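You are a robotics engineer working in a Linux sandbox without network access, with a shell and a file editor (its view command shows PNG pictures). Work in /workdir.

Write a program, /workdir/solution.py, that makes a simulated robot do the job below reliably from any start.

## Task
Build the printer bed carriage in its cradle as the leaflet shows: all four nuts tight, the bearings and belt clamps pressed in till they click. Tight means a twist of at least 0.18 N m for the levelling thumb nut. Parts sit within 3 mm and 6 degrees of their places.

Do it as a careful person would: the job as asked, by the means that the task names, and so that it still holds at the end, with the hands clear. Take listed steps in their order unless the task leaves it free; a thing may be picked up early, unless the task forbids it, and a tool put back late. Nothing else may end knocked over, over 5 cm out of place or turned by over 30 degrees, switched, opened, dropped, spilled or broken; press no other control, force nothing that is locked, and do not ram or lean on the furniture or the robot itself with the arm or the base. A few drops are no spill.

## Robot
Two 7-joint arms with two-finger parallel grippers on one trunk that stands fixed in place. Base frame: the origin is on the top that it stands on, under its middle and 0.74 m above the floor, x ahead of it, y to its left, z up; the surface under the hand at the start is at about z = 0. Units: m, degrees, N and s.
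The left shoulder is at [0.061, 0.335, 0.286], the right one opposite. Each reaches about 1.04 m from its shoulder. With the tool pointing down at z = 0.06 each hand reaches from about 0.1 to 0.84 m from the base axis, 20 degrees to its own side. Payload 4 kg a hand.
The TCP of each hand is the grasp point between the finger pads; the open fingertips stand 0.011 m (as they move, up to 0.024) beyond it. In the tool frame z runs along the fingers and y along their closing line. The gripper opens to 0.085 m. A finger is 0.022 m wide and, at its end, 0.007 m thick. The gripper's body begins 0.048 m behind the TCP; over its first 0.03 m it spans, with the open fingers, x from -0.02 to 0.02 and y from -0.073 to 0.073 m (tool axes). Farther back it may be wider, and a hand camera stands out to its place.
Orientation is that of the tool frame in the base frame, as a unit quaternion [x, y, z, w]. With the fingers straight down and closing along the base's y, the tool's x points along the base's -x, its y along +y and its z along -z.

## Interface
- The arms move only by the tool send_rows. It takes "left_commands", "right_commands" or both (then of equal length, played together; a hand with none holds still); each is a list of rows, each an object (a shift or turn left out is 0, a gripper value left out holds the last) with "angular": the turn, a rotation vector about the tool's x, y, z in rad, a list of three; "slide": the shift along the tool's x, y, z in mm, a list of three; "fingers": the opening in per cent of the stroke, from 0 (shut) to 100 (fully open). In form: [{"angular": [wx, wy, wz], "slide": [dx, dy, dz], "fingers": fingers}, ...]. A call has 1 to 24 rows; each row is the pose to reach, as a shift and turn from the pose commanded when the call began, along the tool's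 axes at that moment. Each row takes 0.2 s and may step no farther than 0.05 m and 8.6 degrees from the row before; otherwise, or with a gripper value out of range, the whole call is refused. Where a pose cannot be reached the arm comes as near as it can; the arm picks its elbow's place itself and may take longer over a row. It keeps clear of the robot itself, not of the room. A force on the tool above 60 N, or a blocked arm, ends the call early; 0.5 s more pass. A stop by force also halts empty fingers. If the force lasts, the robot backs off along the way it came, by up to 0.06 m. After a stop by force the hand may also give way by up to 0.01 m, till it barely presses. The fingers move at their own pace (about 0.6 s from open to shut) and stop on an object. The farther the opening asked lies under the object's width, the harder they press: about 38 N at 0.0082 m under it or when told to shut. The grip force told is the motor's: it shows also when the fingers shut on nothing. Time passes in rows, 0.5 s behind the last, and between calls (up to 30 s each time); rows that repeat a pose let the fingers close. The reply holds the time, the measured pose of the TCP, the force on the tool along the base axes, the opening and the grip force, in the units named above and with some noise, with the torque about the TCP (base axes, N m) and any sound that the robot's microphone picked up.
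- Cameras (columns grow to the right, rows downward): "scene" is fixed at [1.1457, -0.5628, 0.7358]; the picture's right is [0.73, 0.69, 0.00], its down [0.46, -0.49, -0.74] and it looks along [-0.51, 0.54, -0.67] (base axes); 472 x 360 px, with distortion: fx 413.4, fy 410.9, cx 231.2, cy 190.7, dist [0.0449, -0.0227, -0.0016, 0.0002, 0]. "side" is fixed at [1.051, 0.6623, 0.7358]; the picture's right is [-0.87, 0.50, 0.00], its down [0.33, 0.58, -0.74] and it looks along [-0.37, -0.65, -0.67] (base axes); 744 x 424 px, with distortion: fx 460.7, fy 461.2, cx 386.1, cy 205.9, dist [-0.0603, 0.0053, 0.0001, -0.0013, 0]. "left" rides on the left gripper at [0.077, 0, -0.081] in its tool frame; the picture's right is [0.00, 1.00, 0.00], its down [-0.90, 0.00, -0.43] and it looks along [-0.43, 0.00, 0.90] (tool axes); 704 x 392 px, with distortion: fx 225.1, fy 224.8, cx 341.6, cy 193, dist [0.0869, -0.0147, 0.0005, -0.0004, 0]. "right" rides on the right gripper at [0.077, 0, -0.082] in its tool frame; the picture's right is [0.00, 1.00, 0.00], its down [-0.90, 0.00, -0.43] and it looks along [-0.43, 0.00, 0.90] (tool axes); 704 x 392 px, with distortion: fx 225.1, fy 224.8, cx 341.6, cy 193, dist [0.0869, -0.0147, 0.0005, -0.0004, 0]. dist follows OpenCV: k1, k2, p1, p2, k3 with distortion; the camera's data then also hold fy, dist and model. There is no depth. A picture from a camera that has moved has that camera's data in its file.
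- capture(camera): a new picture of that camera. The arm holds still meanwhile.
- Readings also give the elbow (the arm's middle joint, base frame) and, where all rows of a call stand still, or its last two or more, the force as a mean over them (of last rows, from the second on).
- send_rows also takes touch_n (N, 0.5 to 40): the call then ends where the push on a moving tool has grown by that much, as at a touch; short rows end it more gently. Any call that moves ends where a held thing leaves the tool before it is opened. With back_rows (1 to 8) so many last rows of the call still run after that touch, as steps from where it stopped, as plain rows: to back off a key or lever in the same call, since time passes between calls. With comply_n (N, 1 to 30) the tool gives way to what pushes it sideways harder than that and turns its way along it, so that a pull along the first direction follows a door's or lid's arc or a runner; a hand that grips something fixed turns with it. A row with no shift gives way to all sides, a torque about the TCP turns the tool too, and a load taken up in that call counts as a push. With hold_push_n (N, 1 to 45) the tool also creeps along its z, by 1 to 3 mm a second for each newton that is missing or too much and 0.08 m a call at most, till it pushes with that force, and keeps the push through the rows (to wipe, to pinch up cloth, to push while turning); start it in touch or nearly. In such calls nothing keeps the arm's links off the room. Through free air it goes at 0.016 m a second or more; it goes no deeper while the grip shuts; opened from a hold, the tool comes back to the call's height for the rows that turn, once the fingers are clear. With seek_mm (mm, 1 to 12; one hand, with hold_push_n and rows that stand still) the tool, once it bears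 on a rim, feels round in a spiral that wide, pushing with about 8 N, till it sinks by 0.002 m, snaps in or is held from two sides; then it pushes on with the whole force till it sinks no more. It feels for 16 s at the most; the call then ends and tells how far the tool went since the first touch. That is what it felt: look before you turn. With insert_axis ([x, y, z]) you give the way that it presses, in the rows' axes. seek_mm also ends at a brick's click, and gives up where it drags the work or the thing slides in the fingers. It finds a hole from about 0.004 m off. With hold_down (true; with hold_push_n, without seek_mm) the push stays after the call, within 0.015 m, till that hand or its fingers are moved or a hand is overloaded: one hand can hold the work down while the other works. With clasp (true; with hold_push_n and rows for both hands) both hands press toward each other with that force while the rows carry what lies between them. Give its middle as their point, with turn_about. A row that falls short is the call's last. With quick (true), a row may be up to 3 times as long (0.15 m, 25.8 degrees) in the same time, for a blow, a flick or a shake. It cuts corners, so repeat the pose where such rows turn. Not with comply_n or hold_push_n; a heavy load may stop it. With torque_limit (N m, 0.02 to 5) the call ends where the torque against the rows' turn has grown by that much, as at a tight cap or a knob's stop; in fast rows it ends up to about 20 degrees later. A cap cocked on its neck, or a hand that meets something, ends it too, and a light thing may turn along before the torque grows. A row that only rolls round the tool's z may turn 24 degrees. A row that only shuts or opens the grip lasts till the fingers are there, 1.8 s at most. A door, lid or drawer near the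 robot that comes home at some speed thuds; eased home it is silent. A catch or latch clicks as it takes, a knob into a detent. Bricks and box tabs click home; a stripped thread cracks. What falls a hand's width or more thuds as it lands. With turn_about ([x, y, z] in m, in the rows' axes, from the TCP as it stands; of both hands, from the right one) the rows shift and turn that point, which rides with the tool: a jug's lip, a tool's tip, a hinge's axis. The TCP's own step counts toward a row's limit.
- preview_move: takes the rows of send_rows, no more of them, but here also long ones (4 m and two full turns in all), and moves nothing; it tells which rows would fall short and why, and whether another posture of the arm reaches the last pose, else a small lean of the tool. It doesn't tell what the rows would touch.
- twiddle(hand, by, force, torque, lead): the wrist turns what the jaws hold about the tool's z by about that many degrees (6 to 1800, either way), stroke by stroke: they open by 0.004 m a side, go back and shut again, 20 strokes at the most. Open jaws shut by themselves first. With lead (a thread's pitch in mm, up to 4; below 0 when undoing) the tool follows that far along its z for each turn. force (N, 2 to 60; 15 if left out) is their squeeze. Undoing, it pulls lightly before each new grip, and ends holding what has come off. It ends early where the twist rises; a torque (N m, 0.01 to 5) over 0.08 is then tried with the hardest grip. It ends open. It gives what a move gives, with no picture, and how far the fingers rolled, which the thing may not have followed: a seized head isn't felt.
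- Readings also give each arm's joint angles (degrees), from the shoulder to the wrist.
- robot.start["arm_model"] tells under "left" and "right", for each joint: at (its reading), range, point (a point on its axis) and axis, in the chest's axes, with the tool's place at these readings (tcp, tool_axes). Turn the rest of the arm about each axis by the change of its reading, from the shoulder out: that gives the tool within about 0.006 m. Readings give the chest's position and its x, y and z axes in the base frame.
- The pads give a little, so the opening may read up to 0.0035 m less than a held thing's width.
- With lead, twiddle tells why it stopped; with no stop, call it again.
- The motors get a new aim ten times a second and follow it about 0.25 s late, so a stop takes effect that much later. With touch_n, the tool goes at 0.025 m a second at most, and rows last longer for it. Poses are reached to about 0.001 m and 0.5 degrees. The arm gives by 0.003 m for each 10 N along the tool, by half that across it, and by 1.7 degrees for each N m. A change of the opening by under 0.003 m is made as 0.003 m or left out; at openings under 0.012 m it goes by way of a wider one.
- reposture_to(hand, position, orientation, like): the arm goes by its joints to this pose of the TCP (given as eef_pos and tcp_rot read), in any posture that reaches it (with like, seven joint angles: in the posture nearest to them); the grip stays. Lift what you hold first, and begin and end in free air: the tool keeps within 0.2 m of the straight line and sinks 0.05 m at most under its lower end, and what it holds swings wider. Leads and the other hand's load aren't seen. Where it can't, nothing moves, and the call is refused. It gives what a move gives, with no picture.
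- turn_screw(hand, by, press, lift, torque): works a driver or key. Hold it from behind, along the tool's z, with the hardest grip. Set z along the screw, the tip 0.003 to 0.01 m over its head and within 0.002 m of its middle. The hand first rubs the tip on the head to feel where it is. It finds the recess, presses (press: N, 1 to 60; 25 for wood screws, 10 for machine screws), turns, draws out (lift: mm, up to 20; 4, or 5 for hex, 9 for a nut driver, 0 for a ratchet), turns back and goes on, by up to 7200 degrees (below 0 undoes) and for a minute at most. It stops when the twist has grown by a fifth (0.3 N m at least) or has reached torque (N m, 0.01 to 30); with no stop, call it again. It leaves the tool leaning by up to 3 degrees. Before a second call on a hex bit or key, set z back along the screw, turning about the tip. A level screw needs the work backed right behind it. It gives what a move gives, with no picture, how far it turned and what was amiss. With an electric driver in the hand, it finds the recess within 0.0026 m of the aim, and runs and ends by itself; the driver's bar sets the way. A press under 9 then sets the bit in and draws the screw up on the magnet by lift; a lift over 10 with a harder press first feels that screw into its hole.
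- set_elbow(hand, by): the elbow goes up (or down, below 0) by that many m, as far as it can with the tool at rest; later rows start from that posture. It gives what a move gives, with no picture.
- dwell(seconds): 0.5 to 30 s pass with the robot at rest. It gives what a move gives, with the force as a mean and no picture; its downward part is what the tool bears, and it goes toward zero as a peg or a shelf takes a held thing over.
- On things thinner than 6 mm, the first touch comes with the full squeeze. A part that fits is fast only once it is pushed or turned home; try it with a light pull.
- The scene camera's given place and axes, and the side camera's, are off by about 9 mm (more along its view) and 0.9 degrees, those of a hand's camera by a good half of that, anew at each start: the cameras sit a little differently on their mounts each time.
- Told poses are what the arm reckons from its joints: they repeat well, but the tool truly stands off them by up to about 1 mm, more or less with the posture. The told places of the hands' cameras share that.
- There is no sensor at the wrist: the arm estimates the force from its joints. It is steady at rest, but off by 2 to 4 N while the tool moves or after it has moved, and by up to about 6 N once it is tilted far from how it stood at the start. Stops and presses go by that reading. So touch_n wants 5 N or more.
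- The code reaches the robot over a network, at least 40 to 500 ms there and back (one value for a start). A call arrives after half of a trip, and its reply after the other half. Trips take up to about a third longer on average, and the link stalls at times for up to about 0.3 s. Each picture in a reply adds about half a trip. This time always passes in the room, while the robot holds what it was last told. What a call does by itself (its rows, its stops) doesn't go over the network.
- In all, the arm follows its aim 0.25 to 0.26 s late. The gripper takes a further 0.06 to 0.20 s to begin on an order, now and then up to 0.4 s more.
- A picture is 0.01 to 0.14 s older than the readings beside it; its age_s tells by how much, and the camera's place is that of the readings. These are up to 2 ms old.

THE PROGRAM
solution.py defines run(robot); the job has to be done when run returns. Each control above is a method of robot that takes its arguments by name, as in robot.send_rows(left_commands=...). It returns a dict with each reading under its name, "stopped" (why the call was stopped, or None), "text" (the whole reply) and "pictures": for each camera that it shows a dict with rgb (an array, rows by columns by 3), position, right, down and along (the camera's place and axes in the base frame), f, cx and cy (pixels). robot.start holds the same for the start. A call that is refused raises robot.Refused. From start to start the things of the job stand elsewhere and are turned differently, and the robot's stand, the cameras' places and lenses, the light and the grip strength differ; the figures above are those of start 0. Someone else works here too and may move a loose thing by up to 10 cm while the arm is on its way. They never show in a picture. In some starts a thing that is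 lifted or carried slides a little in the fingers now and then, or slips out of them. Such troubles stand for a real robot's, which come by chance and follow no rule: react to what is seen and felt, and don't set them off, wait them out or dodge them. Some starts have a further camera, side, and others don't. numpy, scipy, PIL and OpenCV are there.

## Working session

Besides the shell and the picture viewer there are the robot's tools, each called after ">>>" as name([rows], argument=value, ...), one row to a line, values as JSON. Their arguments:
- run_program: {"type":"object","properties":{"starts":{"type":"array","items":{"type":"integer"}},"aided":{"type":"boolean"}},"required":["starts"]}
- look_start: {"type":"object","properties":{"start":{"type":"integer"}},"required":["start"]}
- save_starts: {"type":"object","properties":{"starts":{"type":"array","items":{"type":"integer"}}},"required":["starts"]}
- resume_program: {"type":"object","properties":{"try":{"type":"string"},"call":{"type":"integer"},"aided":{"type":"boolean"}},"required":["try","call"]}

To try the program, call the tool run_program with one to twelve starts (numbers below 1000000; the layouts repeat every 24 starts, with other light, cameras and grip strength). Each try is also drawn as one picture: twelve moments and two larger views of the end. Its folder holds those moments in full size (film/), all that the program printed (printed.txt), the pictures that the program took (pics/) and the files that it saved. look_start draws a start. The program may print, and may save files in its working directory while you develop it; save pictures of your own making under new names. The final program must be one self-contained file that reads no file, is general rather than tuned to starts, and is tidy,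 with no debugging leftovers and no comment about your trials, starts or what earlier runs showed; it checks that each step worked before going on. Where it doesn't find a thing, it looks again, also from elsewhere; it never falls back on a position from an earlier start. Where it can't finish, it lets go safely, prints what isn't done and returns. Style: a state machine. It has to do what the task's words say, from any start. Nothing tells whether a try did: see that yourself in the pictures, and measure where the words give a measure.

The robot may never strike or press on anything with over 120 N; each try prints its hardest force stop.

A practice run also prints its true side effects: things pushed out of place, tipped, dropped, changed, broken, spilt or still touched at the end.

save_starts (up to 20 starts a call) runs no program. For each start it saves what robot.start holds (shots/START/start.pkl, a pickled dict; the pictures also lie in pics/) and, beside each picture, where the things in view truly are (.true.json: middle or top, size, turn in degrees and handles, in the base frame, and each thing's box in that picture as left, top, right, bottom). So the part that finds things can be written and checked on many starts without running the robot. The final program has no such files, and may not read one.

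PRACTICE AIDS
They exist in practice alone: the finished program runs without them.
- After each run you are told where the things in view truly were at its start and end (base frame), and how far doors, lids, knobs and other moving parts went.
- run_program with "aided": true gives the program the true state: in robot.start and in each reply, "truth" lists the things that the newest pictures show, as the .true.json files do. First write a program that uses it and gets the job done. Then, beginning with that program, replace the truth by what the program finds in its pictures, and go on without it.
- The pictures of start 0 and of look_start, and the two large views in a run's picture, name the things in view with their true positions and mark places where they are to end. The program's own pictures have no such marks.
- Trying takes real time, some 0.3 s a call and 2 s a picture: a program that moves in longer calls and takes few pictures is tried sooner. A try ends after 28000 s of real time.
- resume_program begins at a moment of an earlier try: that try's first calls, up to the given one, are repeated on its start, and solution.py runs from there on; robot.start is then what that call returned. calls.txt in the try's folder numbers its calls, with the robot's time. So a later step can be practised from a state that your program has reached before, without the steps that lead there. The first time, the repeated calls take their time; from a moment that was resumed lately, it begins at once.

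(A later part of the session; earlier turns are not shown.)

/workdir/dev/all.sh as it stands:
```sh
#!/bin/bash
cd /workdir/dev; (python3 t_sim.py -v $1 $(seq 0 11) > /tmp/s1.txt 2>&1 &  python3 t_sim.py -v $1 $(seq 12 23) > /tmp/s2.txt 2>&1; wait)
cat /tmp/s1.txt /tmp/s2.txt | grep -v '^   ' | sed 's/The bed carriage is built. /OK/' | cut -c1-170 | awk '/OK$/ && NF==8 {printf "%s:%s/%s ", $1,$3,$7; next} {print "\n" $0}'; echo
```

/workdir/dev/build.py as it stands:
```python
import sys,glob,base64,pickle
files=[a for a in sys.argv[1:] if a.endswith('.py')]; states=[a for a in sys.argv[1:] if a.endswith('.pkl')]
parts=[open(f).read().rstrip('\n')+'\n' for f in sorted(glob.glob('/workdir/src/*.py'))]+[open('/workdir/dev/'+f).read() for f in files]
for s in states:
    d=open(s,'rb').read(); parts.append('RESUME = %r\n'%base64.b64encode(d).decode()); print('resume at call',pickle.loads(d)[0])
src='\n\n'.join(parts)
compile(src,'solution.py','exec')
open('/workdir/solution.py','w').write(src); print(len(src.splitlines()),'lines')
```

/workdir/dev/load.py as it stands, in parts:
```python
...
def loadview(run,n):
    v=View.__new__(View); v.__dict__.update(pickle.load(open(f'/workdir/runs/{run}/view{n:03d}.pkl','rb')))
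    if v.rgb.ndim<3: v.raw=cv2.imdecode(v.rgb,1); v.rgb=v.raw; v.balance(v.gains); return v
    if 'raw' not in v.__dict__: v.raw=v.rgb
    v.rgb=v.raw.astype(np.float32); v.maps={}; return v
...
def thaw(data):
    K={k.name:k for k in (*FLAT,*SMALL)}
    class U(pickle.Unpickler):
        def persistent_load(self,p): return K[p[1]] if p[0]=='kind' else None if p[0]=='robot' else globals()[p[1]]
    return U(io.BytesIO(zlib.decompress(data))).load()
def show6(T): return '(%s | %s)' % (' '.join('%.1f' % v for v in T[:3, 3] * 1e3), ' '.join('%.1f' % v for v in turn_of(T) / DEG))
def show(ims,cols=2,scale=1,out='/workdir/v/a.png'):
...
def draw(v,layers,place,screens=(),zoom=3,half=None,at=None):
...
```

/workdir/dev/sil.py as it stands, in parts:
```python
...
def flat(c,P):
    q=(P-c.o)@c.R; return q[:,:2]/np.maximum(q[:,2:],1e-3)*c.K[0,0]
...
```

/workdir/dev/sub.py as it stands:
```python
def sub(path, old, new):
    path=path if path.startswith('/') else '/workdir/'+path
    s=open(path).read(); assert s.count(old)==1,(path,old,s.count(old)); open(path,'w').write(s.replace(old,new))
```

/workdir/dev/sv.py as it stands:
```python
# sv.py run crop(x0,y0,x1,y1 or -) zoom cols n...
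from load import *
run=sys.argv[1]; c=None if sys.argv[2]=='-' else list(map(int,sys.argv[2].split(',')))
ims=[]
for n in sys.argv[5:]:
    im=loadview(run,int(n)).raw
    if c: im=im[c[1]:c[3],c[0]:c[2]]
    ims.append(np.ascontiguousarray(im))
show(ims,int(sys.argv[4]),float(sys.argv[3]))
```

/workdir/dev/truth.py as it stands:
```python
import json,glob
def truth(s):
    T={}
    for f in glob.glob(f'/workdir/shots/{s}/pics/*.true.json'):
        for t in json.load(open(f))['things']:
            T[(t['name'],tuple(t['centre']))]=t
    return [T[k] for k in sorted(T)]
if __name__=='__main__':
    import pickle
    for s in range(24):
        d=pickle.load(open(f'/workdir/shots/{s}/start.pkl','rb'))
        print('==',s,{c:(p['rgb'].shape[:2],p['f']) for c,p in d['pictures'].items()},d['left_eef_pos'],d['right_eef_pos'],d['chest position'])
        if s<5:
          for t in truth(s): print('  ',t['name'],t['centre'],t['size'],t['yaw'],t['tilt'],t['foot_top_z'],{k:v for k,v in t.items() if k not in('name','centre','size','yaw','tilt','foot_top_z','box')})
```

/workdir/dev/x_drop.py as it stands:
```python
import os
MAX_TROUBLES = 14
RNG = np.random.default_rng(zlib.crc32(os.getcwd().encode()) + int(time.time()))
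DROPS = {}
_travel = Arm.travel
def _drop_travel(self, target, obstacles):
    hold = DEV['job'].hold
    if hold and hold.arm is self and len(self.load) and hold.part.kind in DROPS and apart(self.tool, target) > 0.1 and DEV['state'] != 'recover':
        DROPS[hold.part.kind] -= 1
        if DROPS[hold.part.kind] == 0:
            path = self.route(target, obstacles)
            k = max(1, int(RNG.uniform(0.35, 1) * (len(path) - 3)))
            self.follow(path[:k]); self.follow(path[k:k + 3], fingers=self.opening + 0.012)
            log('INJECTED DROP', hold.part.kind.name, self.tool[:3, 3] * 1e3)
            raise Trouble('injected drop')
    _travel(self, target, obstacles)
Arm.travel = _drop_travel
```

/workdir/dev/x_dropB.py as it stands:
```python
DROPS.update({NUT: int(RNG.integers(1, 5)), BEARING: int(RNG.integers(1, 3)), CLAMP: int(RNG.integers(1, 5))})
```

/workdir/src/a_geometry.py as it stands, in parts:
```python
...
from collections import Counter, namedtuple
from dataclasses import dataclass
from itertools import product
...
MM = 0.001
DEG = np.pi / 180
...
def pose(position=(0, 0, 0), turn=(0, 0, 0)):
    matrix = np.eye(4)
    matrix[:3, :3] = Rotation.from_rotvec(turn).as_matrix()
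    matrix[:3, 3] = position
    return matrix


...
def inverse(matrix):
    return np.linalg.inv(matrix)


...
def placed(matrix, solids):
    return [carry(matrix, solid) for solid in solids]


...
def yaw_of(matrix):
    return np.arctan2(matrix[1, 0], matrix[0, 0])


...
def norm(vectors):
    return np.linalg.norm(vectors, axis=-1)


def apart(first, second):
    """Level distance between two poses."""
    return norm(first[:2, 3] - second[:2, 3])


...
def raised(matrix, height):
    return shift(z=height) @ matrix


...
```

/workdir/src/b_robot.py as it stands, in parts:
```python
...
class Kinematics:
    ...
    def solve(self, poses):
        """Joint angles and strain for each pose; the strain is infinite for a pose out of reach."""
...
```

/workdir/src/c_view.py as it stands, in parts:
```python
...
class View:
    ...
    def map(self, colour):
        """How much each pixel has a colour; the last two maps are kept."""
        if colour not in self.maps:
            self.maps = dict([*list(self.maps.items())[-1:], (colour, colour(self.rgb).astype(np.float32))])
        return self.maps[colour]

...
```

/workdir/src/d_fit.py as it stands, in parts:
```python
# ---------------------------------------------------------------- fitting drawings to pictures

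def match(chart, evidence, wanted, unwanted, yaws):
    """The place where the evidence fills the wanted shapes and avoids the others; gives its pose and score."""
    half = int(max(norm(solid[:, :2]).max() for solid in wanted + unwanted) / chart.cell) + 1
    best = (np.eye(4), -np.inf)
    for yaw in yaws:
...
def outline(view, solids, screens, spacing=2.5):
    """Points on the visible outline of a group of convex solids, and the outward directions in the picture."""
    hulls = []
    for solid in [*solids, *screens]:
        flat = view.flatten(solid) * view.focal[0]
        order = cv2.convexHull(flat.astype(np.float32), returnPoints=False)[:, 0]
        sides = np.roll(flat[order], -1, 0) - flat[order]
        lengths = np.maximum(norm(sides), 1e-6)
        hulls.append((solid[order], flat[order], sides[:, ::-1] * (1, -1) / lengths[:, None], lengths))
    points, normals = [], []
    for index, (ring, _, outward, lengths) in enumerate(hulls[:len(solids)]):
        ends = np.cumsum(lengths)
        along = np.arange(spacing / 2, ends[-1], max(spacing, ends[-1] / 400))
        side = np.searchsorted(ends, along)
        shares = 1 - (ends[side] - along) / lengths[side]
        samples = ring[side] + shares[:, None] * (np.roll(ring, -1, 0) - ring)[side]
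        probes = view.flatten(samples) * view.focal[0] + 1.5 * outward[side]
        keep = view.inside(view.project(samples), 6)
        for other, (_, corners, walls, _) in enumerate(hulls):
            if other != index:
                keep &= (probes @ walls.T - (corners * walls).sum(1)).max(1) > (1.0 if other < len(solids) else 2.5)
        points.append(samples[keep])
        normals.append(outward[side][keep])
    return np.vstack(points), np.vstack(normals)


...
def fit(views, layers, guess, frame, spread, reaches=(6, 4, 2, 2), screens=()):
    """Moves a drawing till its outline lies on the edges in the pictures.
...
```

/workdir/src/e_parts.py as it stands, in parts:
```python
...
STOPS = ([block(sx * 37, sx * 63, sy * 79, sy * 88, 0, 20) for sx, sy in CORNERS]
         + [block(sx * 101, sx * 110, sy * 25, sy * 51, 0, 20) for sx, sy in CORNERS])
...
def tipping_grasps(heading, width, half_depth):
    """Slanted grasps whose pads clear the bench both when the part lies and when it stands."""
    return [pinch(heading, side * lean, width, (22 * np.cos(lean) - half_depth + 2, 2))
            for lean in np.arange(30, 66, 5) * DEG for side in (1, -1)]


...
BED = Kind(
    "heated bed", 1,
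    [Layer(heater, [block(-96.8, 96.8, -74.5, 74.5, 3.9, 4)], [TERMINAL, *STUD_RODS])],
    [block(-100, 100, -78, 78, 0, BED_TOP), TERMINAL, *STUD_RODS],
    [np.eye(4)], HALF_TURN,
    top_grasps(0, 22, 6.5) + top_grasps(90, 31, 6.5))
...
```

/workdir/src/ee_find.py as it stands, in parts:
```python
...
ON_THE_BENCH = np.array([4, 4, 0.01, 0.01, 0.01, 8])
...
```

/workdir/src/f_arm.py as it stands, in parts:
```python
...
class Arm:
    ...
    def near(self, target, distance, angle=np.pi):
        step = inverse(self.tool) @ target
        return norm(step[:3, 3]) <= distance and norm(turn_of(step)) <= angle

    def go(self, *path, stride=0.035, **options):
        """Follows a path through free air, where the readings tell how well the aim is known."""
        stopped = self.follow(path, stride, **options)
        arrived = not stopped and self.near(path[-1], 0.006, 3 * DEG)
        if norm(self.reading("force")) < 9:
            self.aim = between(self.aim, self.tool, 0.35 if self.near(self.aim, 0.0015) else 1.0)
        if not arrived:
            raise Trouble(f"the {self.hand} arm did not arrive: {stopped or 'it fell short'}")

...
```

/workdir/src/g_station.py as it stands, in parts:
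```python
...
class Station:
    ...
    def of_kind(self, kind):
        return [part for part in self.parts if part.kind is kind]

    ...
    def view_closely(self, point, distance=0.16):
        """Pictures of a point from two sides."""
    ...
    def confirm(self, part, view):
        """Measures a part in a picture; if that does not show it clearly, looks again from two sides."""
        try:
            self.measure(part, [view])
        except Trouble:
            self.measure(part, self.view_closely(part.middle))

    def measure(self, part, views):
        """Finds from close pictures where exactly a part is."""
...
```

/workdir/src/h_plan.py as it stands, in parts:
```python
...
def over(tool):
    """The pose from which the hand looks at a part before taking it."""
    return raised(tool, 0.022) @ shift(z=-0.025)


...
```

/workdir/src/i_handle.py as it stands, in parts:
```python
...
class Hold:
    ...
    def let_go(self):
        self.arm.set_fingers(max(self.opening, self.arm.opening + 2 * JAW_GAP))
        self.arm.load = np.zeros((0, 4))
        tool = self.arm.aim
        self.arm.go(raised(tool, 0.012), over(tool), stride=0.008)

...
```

```bash
cd /workdir && for s in 19 33 20 21 23 24; do echo == $s; grep -nE -B6 "TROUBLE (the|no)" runs/025_start$s/log.txt | cut -c1-230; done
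```

```text
== 19
295-[277 489s] send_rows right 2  [736.7  14.9  76.3] F [0.8 0.9 1.1] T [0.05 0.08 0.08] w12.0 g30  
296-[278 491s] send_rows right 24 {'touch_n': 6} [736.3  14.8  71. ] F [-0.7  2.6  1.6] T [ 0.   -0.04  0.01] w12.0 g29 stopped in row 7 (right hand): the force on the tool changed by as much as was asked; the commanded pose now l
297-[279 510s] send_rows right 3 {'seek_mm': 3, 'hold_push_n': 8, 'insert_axis': [0.64354080874772, 0.0018738251056529265, 0.7654095088616312]} [735.3  13.4  40.7] F [4.4 3.6 8.5] T [ 0.01 -0.2   0.12] w12.0 g29  {'the right tool 
298-[279 510s] INSERT levelling spring 0.4 off [-0.95 -2.14]
299-[280 511s] send_rows right 1  [735.2  13.5  40.3] F [0.8 1.5 0.6] T [ 0.09 -0.02  0.06] w19.9 g0  
300-[281 513s] send_rows right 7  [718.2  20.6  73.8] F [-0.6  2.8  0. ] T [-0.15 -0.27 -0.11] w19.9 g0  
301:[281 513s] TROUBLE the right arm did not arrive: it fell short
== 33
206-[200 452s] send_rows left 7 {'touch_n': 6} [639.8 106.4  43.7] F [-0.7 -0.3  1.1] T [ 0.05 -0.25  0.  ] w20.1 g0  
207-[201 454s] send_rows left 1  [639.8 106.4  43.7] F [-0.8 -0.3  1.1] T [ 0.06 -0.27  0.  ] w11.9 g27  
208-[203 456s] view 37 left
209-[203 456s] sight levelling spring sup 0.80 n 8 slip (0.4 0.1 0.6 | -0.3 -0.2 -0.0) true-seat (array([-0.4 , -0.5 , -0.99]), 0)
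210-[204 458s] send_rows left 4  [640.2 106.7  63.9] F [-0.5  0.  -1.7] T [-0.08 -0.35 -0.04] w11.9 g27  
211-[205 464s] send_rows left 23  [ 518.  -265.8   68.8] F [-0.1 -1.3  0.9] T [ 0.16 -0.24  0.08] w0.0 g22 stopped in row 23 (left hand): the held thing left the tool; the commanded pose is now the measured one {'stopped in row 23
212:[205 464s] TROUBLE the left arm did not arrive: stopped in row 23 (left hand): the held thing left the tool; the commanded pose is now the measured one
--
276-[262 598s] send_rows left 6  [387.1 558.8 330.1] F [ 2.1 -1.9 -1.2] T [0.24 0.11 0.08] w20.1 g0  
277-[263 599s] send_rows right 1  [ 387.3 -559.   330. ] F [ 1.4 -0.8 -1. ] T [0.15 0.14 0.02] w19.5 g0  
278-[264 605s] send_rows right 24  [ 696.4 -277.5  159.9] F [ 1.4 -1.1 -1.6] T [0.11 0.14 0.08] w19.5 g0  
279-[265 608s] send_rows right 8  [ 721.1 -130.5   79. ] F [ 0.6 -0.1  0. ] T [-0.07 -0.1   0.17] w19.5 g0  
280-[267 609s] view 47 right
281-[267 609s] measure failed the levelling spring is not where it should be
282:[267 609s] TROUBLE the levelling spring is not where it should be
== 20
296-[273 571s] send_rows right 5  [ 387.  -559.6  329.2] F [ 1.4  0.8 -1.9] T [-0.09  0.2   0.09] w19.6 g0  
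297-[274 572s] send_rows left 1  [387.4 559.3 329.8] F [ 2.6 -2.2  0.8] T [ 0.39  0.21 -0.24] w20.4 g0  
298-[275 578s] send_rows left 24  [483.5 215.8  79.4] F [ 0.7 -1.9 -0.4] T [ 0.27 -0.04 -0.02] w20.4 g0  
299-[276 580s] reposture_to left   [482.9 216.2  79.7] F [ 0.3 -1.1  1.3] T [ 0.18 -0.13 -0.22] w20.4 g0  
300-[278 582s] view 49 left
301-[278 582s] measure failed the levelling spring is not where it should be
302:[278 582s] TROUBLE the levelling spring is not where it should be
== 21
211-[203 427s] send_rows right 2  [ 519.5 -286.4   43.5] F [ 0.7 -0.6  0.2] T [ 0.06 -0.02  0.11] w20.4 g0  
212-[204 428s] send_rows right 2  [ 519.8 -286.6   43.5] F [0.5 1.7 1.3] T [-0.28 -0.07  0.07] w20.4 g0  
213-[205 429s] send_rows right 2  [ 520.1 -286.6   43.8] F [ 1.1  1.  -0.2] T [-0.18  0.06 -0.08] w20.4 g0  
214-[206 431s] send_rows right 7 {'touch_n': 6} [ 520.7 -286.7   31.8] F [-0.2  0.2  2.7] T [-0.05 -0.11  0.15] w20.4 g0  
215-[207 432s] send_rows right 1  [ 520.6 -286.6   31.8] F [-0.1  0.2  2.7] T [-0.03 -0.11  0.15] w0.0 g36  
216-[208 434s] send_rows right 1  [ 520.6 -286.7   31.8] F [0.  0.1 2.7] T [-0.03 -0.1   0.14] w20.0 g0  
217:[208 434s] TROUBLE the fingers missed the levelling spring
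== 23
123-[122 241s] PLAN levelling spring right w12 lean 0 0 from [ 531.18 -165.79   31.6 ] to [577.66  54.73  44.6 ] goal 1 cost 1.4 0.8s
124-[123 243s] send_rows right 1  [634.9 -29.9  85.9] F [ 0.9 -1.  -1.1] T [0.25 0.27 0.26] w20.4 g0  
125-[124 246s] send_rows right 11  [ 530.9 -166.    78.8] F [-1.1 -1.5 -1.3] T [ 0.48 -0.14  0.16] w20.4 g0  
126-[125 248s] reposture_to right   [ 531.3 -165.6   79. ] F [-1.3 -1.5 -0.5] T [ 0.46 -0.28  0.05] w20.4 g0  
127-[127 249s] view 26 right
128-[127 249s] measure failed the levelling spring is not where it should be
129:[127 249s] TROUBLE the levelling spring is not where it should be
== 24
133-[133 268s] view 26 right
134-[133 268s] measure levelling spring sup 1.00 n 29 moved (-0.7 -0.6 -0.0 | -0.0 0.0 0.0) mid [ 621.41 -112.09   10.  ] yaw -0.3 truth ([0.621, -0.111, 0.01], -41.0, 0)
135-[134 270s] send_rows right 7 {'touch_n': 12} [ 621.5 -112.2   43. ] F [ 0.3  0.7 -0.6] T [-0.25 -0.12  0.06] w19.6 g0  
136-[135 272s] send_rows right 6 {'touch_n': 6} [ 621.  -112.4   31.3] F [ 0.1 -0.4 -0.2] T [ 0.07 -0.15 -0.09] w19.6 g0  
137-[136 273s] send_rows right 1  [ 621.6 -112.2   31.9] F [ 1.4 -0.6 -1.5] T [ 0.25  0.12 -0.23] w0.0 g30  
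138-[137 274s] send_rows right 1  [ 621.6 -112.2   31.9] F [ 1.2 -0.5 -1.5] T [ 0.25  0.09 -0.23] w20.0 g0  
139:[137 274s] TROUBLE the fingers missed the levelling spring
```

```bash
cd /workdir && for s in 20 21 23 24 33; do echo == $s; grep -E "STOCK|TROUBLE|PLAN lev" runs/025_start$s/log.txt | python3 -c "
import sys,re
for l in sys.stdin:
    if 'STOCK' in l: print(l[:l.index('STOCK')], ' '.join(re.findall(r'spr\([^)]*\)',l)))
    else: print(l.strip()[:130])
"; done; sed -n 283,312p runs/025_start19/log.txt | cut -c1-330
```

```text
== 20
[56 122s]  spr(431,64,10/0) spr(479,-4,10/0) spr(389,-269,10/0) spr(735,-176,10/0)
[73 161s] TROUBLE injected drop
[97 213s]  spr(389,-269,10/0) spr(479,-5,10/0) spr(432,62,10/0)
[123 263s] PLAN levelling spring left w12 lean 7 7 from [ 387.66 -268.95   32.83] to [578.36  56.21  45.83] goal 0 cost 1.4 0.8s
[148 320s] PLAN levelling spring right w12 lean 0 0 from [479.32  -5.08  31.6 ] to [ 577.2  -115.35   44.6 ] goal 1 cost 1.4 0.7s
[168 363s] TROUBLE injected drop
[190 412s]  spr(736,-176,10/0) spr(431,63,10/0) spr(555,-78,20/0)
[190 412s] PLAN levelling spring right w12 lean 15 15 from [555.46 -80.78  43.61] to [477.23 209.78  33.61] goal 4 cost 2.5 2.3s
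[221 476s] PLAN levelling spring right w12 lean 7 8 from [429.73  62.56  32.83] to [ 703.2  -117.07   45.83] goal 0 cost 1.4 0.6s
[246 518s] PLAN levelling spring right w12 lean 8 8 from [ 734.35 -175.51   32.83] to [ 577.75 -116.8    45.83] goal 0 cost 1.4 0.
[271 563s] PLAN levelling spring left w12 lean 8 8 from [482.19 212.95  32.83] to [702.9   55.91  45.83] goal 0 cost 1.4 0.6s
[278 582s] TROUBLE the levelling spring is not where it should be
[300 627s]  spr(389,248,10/0)
[300 627s] PLAN levelling spring right w12 lean 15 15 from [385.73 248.03  33.61] to [700.61  53.73  46.62] goal 0 cost 1.5 0.6s
[344 718s] TROUBLE injected drop
[363 756s]  
== 21
[56 120s]  spr(551,-105,10/0) spr(444,-188,10/0) spr(520,-287,10/0) spr(712,-149,10/0)
[119 253s] TROUBLE injected drop
[140 302s]  spr(551,-106,10/0) spr(520,-287,10/0) spr(443,-194,6/89)
[164 347s] PLAN levelling spring left w12 lean 0 0 from [ 551.49 -105.76   31.6 ] to [628.35 105.22  44.6 ] goal 1 cost 1.4 0.7s
[194 406s] PLAN levelling spring right w12 lean 0 0 from [ 520.06 -286.58   31.6 ] to [626.97 -64.52  44.6 ] goal 2 cost 1.4 0.6s
[208 434s] TROUBLE the fingers missed the levelling spring
[230 483s]  spr(712,-149,10/0) spr(442,-191,6/89) spr(521,-357,10/0)
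[230 483s] PLAN levelling spring right w12 lean -45 45 from [ 446.43 -174.38   27.17] to [733.03 110.65  40.18] goal 1 cost 2.4 0.
[247 516s] TROUBLE injected drop
[269 567s]  spr(745,-204,6/90) spr(712,-148,10/0) spr(521,-357,10/0)
[269 567s] PLAN levelling spring right w12 lean 8 8 from [ 521.27 -355.13   32.83] to [626.19 -63.15  45.82] goal 2 cost 1.4 0.7s
[297 617s] PLAN levelling spring right w12 lean -40 50 from [ 731.63 -195.07   27.92] to [732.97 110.78  39.24] goal 1 cost 2.7 0.
[328 672s] PLAN levelling spring right w12 lean 15 15 from [ 708.76 -148.5    33.61] to [750.36 -64.76  46.61] goal 0 cost 1.5 0.7
[371 747s] TROUBLE injected drop
[390 787s]  
== 23
[58 117s]  spr(530,-166,10/0) spr(756,77,10/0) spr(635,-486,10/0) spr(528,-248,10/0)
[75 154s] TROUBLE injected drop
[98 200s]  spr(531,-166,10/0) spr(529,-248,10/0) spr(635,-487,10/0) spr(757,78,10/0)
[122 241s] PLAN levelling spring right w12 lean 0 0 from [ 531.18 -165.79   31.6 ] to [577.66  54.73  44.6 ] goal 1 cost 1.4 0.8s
[127 249s] TROUBLE the levelling spring is not where it should be
[151 297s]  spr(530,-247,10/0) spr(635,-487,10/0) spr(519,-220,10/0) spr(757,77,10/0)
[151 297s] PLAN levelling spring right w12 lean 7 8 from [ 633.32 -486.78   32.83] to [ 702.19 -114.41   45.82] goal 0 cost 1.4 0.
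[178 346s] PLAN levelling spring right w12 lean 8 8 from [ 529.53 -248.74   32.83] to [577.05  56.07  45.82] goal 0 cost 1.4 0.7s
[208 399s] PLAN levelling spring right w12 lean 8 8 from [ 519.34 -221.34   32.83] to [ 575.48 -113.93   45.82] goal 1 cost 1.4 0.
[238 450s] PLAN levelling spring left w12 lean 15 15 from [753.41  77.33  33.61] to [703.37  57.8   46.61] goal 0 cost 1.5 0.6s
[283 529s] TROUBLE injected drop
[303 564s]  
== 24
[54 106s]  spr(575,116,10/0) spr(595,-252,10/0) spr(542,-290,10/0) spr(621,-112,10/0)
[71 143s] TROUBLE injected drop
[96 196s]  spr(622,-111,10/0) spr(595,-252,10/0) spr(574,116,10/0) spr(542,-290,10/0)
[126 249s] PLAN levelling spring right w12 lean 0 0 from [ 622.09 -111.5    31.6 ] to [628.1  -15.68  44.6 ] goal 3 cost 1.4 1.6s
[137 274s] TROUBLE the fingers missed the levelling spring
[161 325s]  spr(668,-136,10/0) spr(595,-252,10/0) spr(575,117,10/0) spr(542,-291,10/0)
[161 325s] PLAN levelling spring right w12 lean 7 7 from [ 593.67 -253.04   32.83] to [627.31 -14.32  45.82] goal 3 cost 1.4 0.7s
[178 357s] TROUBLE injected drop
[203 409s]  spr(551,-206,6/90) spr(668,-136,10/0) spr(575,116,10/0) spr(543,-290,10/0)
[203 409s] PLAN levelling spring left w12 lean 0 0 from [574.76 116.17  31.6 ] to [627.65 154.32  44.6 ] goal 1 cost 1.4 0.7s
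[234 465s] PLAN levelling spring left w12 lean 40 -50 from [ 535.4  -211.85   27.92] to [734.47 -26.56  39.24] goal 0 cost 2.6 0.9
[264 515s] PLAN levelling spring right w12 lean -7 -7 from [ 669.07 -134.2    32.83] to [627.59 -17.36  45.82] goal 1 cost 1.5 0.6
[295 573s] PLAN levelling spring left w12 lean 23 23 from [ 541.41 -285.14   33.94] to [752.39 159.03  46.94] goal 0 cost 1.6 0.5s
[353 675s] TROUBLE injected drop
[375 717s]  
== 33
[56 130s]  spr(727,-130,10/0) spr(494,-7,10/0) spr(492,152,10/0) spr(574,-79,10/0)
[99 219s] TROUBLE injected drop
[122 278s]  spr(495,-9,10/0) spr(726,-130,10/0) spr(492,150,10/0) spr(575,-81,10/0)
[151 340s] PLAN levelling spring left w12 lean 0 0 from [494.82  -8.76  31.6 ] to [676.88 154.95  44.6 ] goal 1 cost 1.4 0.7s
[167 370s] TROUBLE injected drop
[189 419s]  spr(726,-130,10/0) spr(643,107,20/0) spr(493,150,10/0) spr(575,-81,10/0)
[189 419s] PLAN levelling spring left w12 lean 15 15 from [640.34 106.2   43.61] to [ 519.02 -266.62   33.61] goal 0 cost 1.5 0.9s
[205 464s] TROUBLE the left arm did not arrive: stopped in row 23 (left hand): the held thing left the tool; the commanded pose is
[228 518s]  spr(726,-131,10/0) spr(493,150,10/0) spr(575,-80,10/0)
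[228 518s] PLAN levelling spring left w12 lean 8 8 from [573.91 -80.22  32.83] to [676.88 156.52  45.82] goal 1 cost 1.4 0.7s
[260 588s] PLAN levelling spring right w12 lean 8 8 from [ 724.47 -130.8    32.83] to [675.53 -14.94  45.83] goal 2 cost 1.4 0.7s
[267 609s] TROUBLE the levelling spring is not where it should be
[291 668s]  spr(669,-176,10/0) spr(493,150,10/0)
[291 668s] PLAN levelling spring left w12 lean 7 8 from [492.27 148.73  32.83] to [676.11 -14.37  45.83] goal 2 cost 1.4 0.6s
[322 734s] PLAN levelling spring left w12 lean 23 23 from [ 665.92 -172.56   33.94] to [799.24 158.33  46.94] goal 1 cost 1.6 0.6s
[397 889s]  spr(437,-306,6/89)
[397 889s] PLAN levelling spring right w12 lean -45 45 from [ 452.66 -299.18   27.17] to [782.77  -9.55  40.17] goal 0 cost 2.4 0.
[446 990s] TROUBLE injected drop
[467 1036s]  
[267 471s] view 48 right
[267 471s] sight levelling spring sup 1.00 n 14 slip (0.5 -0.0 0.0 | 0.1 -0.4 -0.0) true-seat (array([-0.4 ,  0.09, -0.02]), 89)
[268 472s] send_rows right 4  [ 678.3 -273.3   46.8] F [ 1.2  2.3 -0.7] T [-0.02 -0.1  -0.27] w12.0 g29  
[269 478s] send_rows right 24  [ 719.7 -135.    80.5] F [0.8 1.6 0.2] T [ 0.04 -0.15  0.06] w12.0 g29  
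[270 483s] send_rows right 23  [735.1  14.3  81.2] F [0.3 1.7 1.8] T [ 0.09 -0.04  0.07] w12.0 g29  
[272 484s] view 49 right
[272 484s] sight levelling spring sup 0.21 n 3 slip (-0.2 -0.1 0.5 | 0.1 1.4 -0.0) true-seat (array([-0.72,  1.2 , -0.82]), 2)
[272 484s] measure heated bed sup 0.98 n 117 moved (1.0 0.9 0.0 | -0.0 -0.0 -0.1) mid [690.64 -80.27  27.  ] yaw -90.3 truth ([0.689, -0.081, 0.027], 90.0, 0)
[273 485s] send_rows right 2 {'touch_n': 12} [736.9  14.3  76.3] F [-0.6  1.6  1.6] T [-0.03 -0.04  0.13] w12.0 g29  
[274 486s] send_rows right 2  [736.7  14.2  76.2] F [-0.2 -0.9 -0.3] T [ 0.27 -0.08  0.26] w12.0 g29  
[275 487s] send_rows right 2  [736.3  14.2  75.2] F [1.  0.7 0.7] T [0.17 0.1  0.11] w12.0 g29  
[276 488s] send_rows right 2  [736.4  14.5  76. ] F [0.  1.6 0.5] T [ 0.04 -0.11  0.07] w12.0 g28  
[277 489s] send_rows right 2  [736.7  14.9  76.3] F [0.8 0.9 1.1] T [0.05 0.08 0.08] w12.0 g30  
[278 491s] send_rows right 24 {'touch_n': 6} [736.3  14.8  71. ] F [-0.7  2.6  1.6] T [ 0.   -0.04  0.01] w12.0 g29 stopped in row 7 (right hand): the force on the tool changed by as much as was asked; the commanded pose now l {'stopped in row 7 (right hand)': "the force on the tool changed by as much as was asked; the commanded
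[279 510s] send_rows right 3 {'seek_mm': 3, 'hold_push_n': 8, 'insert_axis': [0.64354080874772, 0.0018738251056529265, 0.7654095088616312]} [735.3  13.4  40.7] F [4.4 3.6 8.5] T [ 0.01 -0.2   0.12] w12.0 g29  {'the right tool went since the first touch': [-0.0017, -0.002, -0.0009]}
[279 510s] INSERT levelling spring 0.4 off [-0.95 -2.14]
[280 511s] send_rows right 1  [735.2  13.5  40.3] F [0.8 1.5 0.6] T [ 0.09 -0.02  0.06] w19.9 g0  
[281 513s] send_rows right 7  [718.2  20.6  73.8] F [-0.6  2.8  0. ] T [-0.15 -0.27 -0.11] w19.9 g0  
[281 513s] TROUBLE the right arm did not arrive: it fell short
[281 513s] STATE recover levelling spring
[282 514s] send_rows right 1  [718.2  20.9  73.6] F [-1.1  2.1  0.3] T [-0.02 -0.33  0.04] w28.0 g0  
[283 516s] send_rows right 7  [703.5  30.4 114.5] F [-0.1  0.7  0.6] T [0.18 0.04 0.14] w28.0 g0  
[283 516s] STATE survey levelling spring
[284 522s] send_rows right 24  [ 576.4 -468.3  268.1] F [1.3 2.  0.9] T [-0.12  0.21 -0.07] w28.0 g0  
[285 525s] send_rows right 14  [ 389.  -559.6  331.3] F [ 0.9  0.9 -0.3] T [-0.07  0.27 -0.05] w28.0 g0  
[286 530s] send_rows left 24  [662.6 217.7 226.3] F [ 0.4 -0.8 -2.5] T [-0.07  0.13  0.03] w85.0 g0  
[287 531s] send_rows left 1  [662.7 217.4 226.7] F [ 1.3 -0.4 -0.7] T [-0.1   0.34 -0.01] w85.0 g0  
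[289 532s] view 50 left
[290 535s] send_rows left 13  [454.6 220.8 226.8] F [ 2.8 -1.9  0.1] T [0.14 0.54 0.14] w85.0 g0  
[292 536s] view 51 left
```

```bash
cd /workdir/dev && python3 sv.py 025_start31 - 1 2 52 51
```

```text
(no output)
```

View /workdir/v/a.png

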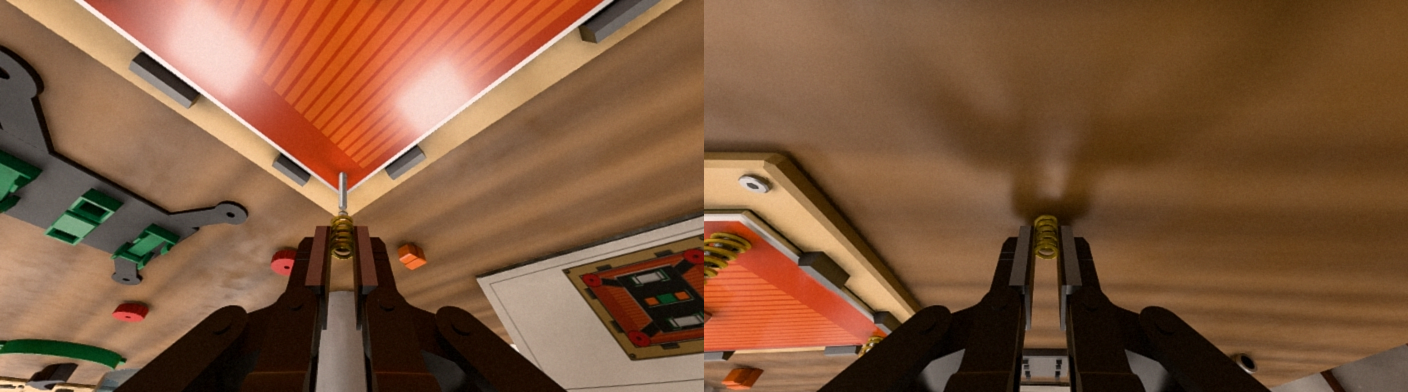

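```bash
cd /workdir/dev && cat t_m.py; cat > t_b.py <<'E'
from load import *
v=loadview('025_start31',52); st=thaw(v.state)
bed=st.of_kind(BED)[0]
part=bed
bottom = np.vstack(part.solids)[:, 2].min()
around = [solid for other in st.parts if other is not part for solid in other.solids]
screens = [solid for solid in around + placed(st.cradle, STOPS) if solid[:, 2].max() > bottom + 0.006]
frame = pose(part.middle, Z * yaw_of(part.pose))
f=fit([v],BED.layers,bed.pose,frame,ON_THE_BENCH,(10,6,3,2),screens)
print(f.support,f.count,show6(inverse(bed.pose)@f.pose))
show([draw(v,BED.layers,f.pose,screens,zoom=2),v.map(heater).repeat(2,0).repeat(2,1)],1)
E
python3 t_b.py
```

```text
from load import *
import re
def redo(run,n,kind,pic=False):
    v=loadview(run,n); st=thaw(v.state); part=st.of_kind(kind)[0]
    held=[p for p in st.parts if not p.fitted]
    bottom = np.vstack(part.solids)[:, 2].min()
    around = [solid for other in st.parts if other is not part for solid in other.solids]
    screens = [solid for solid in around + placed(st.cradle, STOPS) if solid[:, 2].max() > bottom + 0.006]
    frame = pose(part.middle, Z * yaw_of(part.pose))
    f=fit([v], kind.layers, part.pose, frame, ON_THE_BENCH, (10,6,3,2), screens)
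    t=[t for t in v.truth if kind.name in t['name']]
    print(run,n,'sup %.2f n %d'%(f.support,f.count),'was',part.pose[:2,3]*1e3,'now',f.pose[:2,3]*1e3,'yaw %.1f'%(yaw_of(f.pose)/DEG),t and (t[0]['centre'],t[0]['yaw']),'lean %.0f'%np.degrees(np.arctan2(v.tool[2,0],-v.tool[2,2])))
    if pic: return draw(v,kind.layers,f.pose,screens,zoom=2)
if __name__=='__main__':
    show([redo('023_start15',86,PLATE,True)[:500]],1)
    redo('023_start15',96,PLATE)
0.0 0 (-0.0 -0.0 0.0 | -0.0 0.0 0.0)
```

View /workdir/v/a.png

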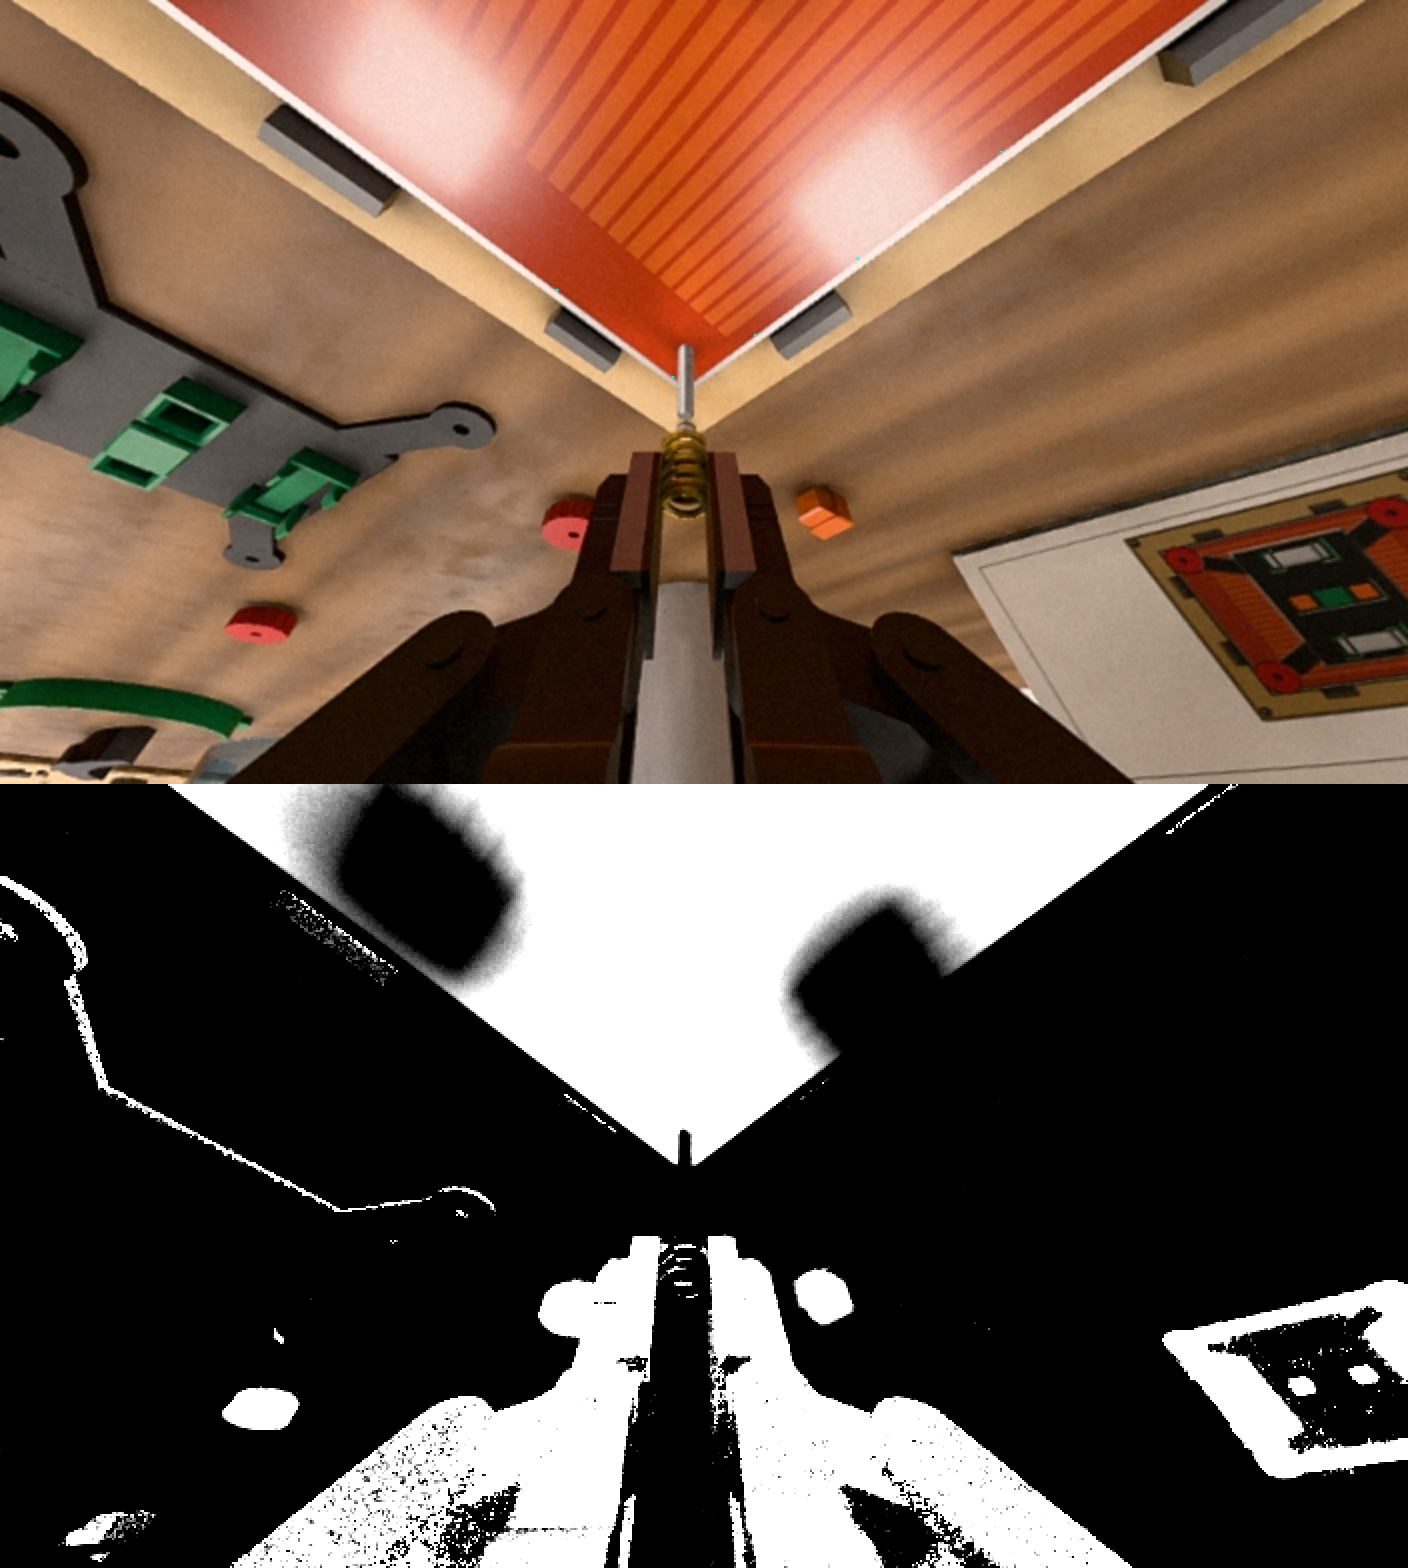

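```bash
cd /workdir && sed -n 276,284p runs/025_start19/calls.txt | cut -c1-600; cd dev; cat sub.py; python3 - <<'E'
from load import *
v=loadview('025_start19',49); st=thaw(v.state)
print(np.degrees(v.joints)); a=[a for a in st.arms if a.hand==v.hand][0]
t=raised(v.tool,-0.04)
for p in (v.tool,t,raised(t,.012),over(t)): print(np.degrees(a.kinematics.solve(p)[0]),a.kinematics.solve(p)[1], p[:3,3])
E
```

```text
276 487.9 s send_rows
277 488.9 s send_rows
278 490.9 s send_rows
279 509.8 s send_rows
280 511.2 s send_rows
281 513.1 s send_rows
282 514.1 s send_rows
283 516.0 s send_rows
284 521.5 s send_rows
def sub(path, old, new):
    path=path if path.startswith('/') else '/workdir/'+path
    s=open(path).read(); assert s.count(old)==1,(path,old,s.count(old)); open(path,'w').write(s.replace(old,new))
[ 32.   69.8 -28.5  47.5  71.8  69.9  79.1]
[[41.421 66.812 -0.    48.151 45.002 59.608 86.301]] [0.] [0.735 0.014 0.082]
[[41.421 70.097 -0.    48.453 46.587 57.106 83.281]] [0.] [0.735 0.014 0.042]
[[41.421 69.071 -0.    48.46  46.116 57.81  84.156]] [0.] [0.735 0.014 0.054]
[[42.731 65.932 -0.    49.992 45.325 59.77  84.546]] [0.] [0.721 0.022 0.083]
```

```bash
cd /workdir/dev && python3 - <<'E'
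from sub import sub
sub('src/d_fit.py','''        sides = np.roll(flat[order], -1, 0) - flat[order]
        lengths = np.maximum(norm(sides), 1e-6)
        hulls.append((solid[order], flat[order], sides[:, ::-1] * (1, -1) / lengths[:, None], lengths))
    points, normals = [], []
    for index, (ring, _, outward, lengths) in enumerate(hulls[:len(solids)]):
        ends = np.cumsum(lengths)
''','''        sides = np.roll(flat[order], -1, 0) - flat[order]
        lengths = np.maximum(norm(sides), 1e-6)
        hulls.append((solid[order], flat[order], sides[:, ::-1] * (1, -1) / lengths[:, None], lengths))
    points, normals = [], []
    for index, (ring, _, outward, lengths) in enumerate(hulls[:len(solids)]):
        edges = np.roll(ring, -1, 0) - ring
        lengths = np.minimum(lengths, MOST_PIXELS_PER_MM * norm(edges) / MM + 1e-6)
        ends = np.cumsum(lengths)
''')
sub('src/d_fit.py','''        samples = ring[side] + shares[:, None] * (np.roll(ring, -1, 0) - ring)[side]''','''        samples = ring[side] + shares[:, None] * edges[side]''')
sub('src/d_fit.py','''# ---------------------------------------------------------------- fitting drawings to pictures

''','''# ---------------------------------------------------------------- fitting drawings to pictures

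MOST_PIXELS_PER_MM = 3.5


''')
sub('src/g_station.py','''        """Measures a part in a picture; if that does not show it clearly, looks again from two sides."""
        try:
            self.measure(part, [view])
        except Trouble:
            self.measure(part, self.view_closely(part.middle))
''','''        """Measures a part where it was just left; if one picture leaves a doubt, looks again from two sides."""
        expected = part.pose
        with suppress(Trouble):
            self.measure(part, [view])
            if apart(part.pose, expected) < 0.003:
                return
        part.pose = expected
        self.measure(part, self.view_closely(part.middle))
''')
sub('src/a_geometry.py','from dataclasses import','from contextlib import suppress\nfrom dataclasses import')
sub('src/e_parts.py','''(22 * np.cos(lean) - half_depth + 2, 2))''','''(22 * np.cos(lean) - half_depth + 2, 2), 0.6)''')
sub('src/f_arm.py','''    def go(self, *path, stride=0.035, **options):''','''    def go(self, *path, stride=0.035, slack=1.0, **options):''')
sub('src/f_arm.py','''self.near(path[-1], 0.006, 3 * DEG)''','''self.near(path[-1], slack * 0.006, slack * 3 * DEG)''')
sub('src/i_handle.py','''over(tool), stride=0.008)''','''over(tool), stride=0.008, slack=2.5)''')
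E
python3 t_b.py; time ./all.sh; python3 t_m.py
```

```text
0.7901234567901234 64 (-0.6 -0.5 0.0 | 0.0 -0.0 0.0)
0:21/13 1:22/11 2:21/11 3:23/14 4:22/13 5:22/12 6:22/13 7:26/10 8:21/12 9:23/14 10:22/12 11:22/13 12:23/13 13:22/12 14:22/12 15:23/14 16:23/13 17:21/12 18:21/12 19:22/11 20:22/12 21:23/12 22:21/12 23:22/14 
023_start15 86 sup 0.46 n 245 was [689.988  18.532] now [690.213  17.33 ] yaw -91.2 ([0.69, 0.019, 0.042], 89.0) lean -30
023_start15 96 sup 0.46 n 223 was [689.988  18.532] now [689.957  15.898] yaw -91.4 ([0.69, 0.019, 0.042], 89.0) lean -38
real	2m30.055s
user	4m53.510s
sys	0m2.898s
```

```bash
cd /workdir && python3 dev/build.py hooks.py x_job.py x_drop.py x_dropB.py
```

```text
1979 lines
```

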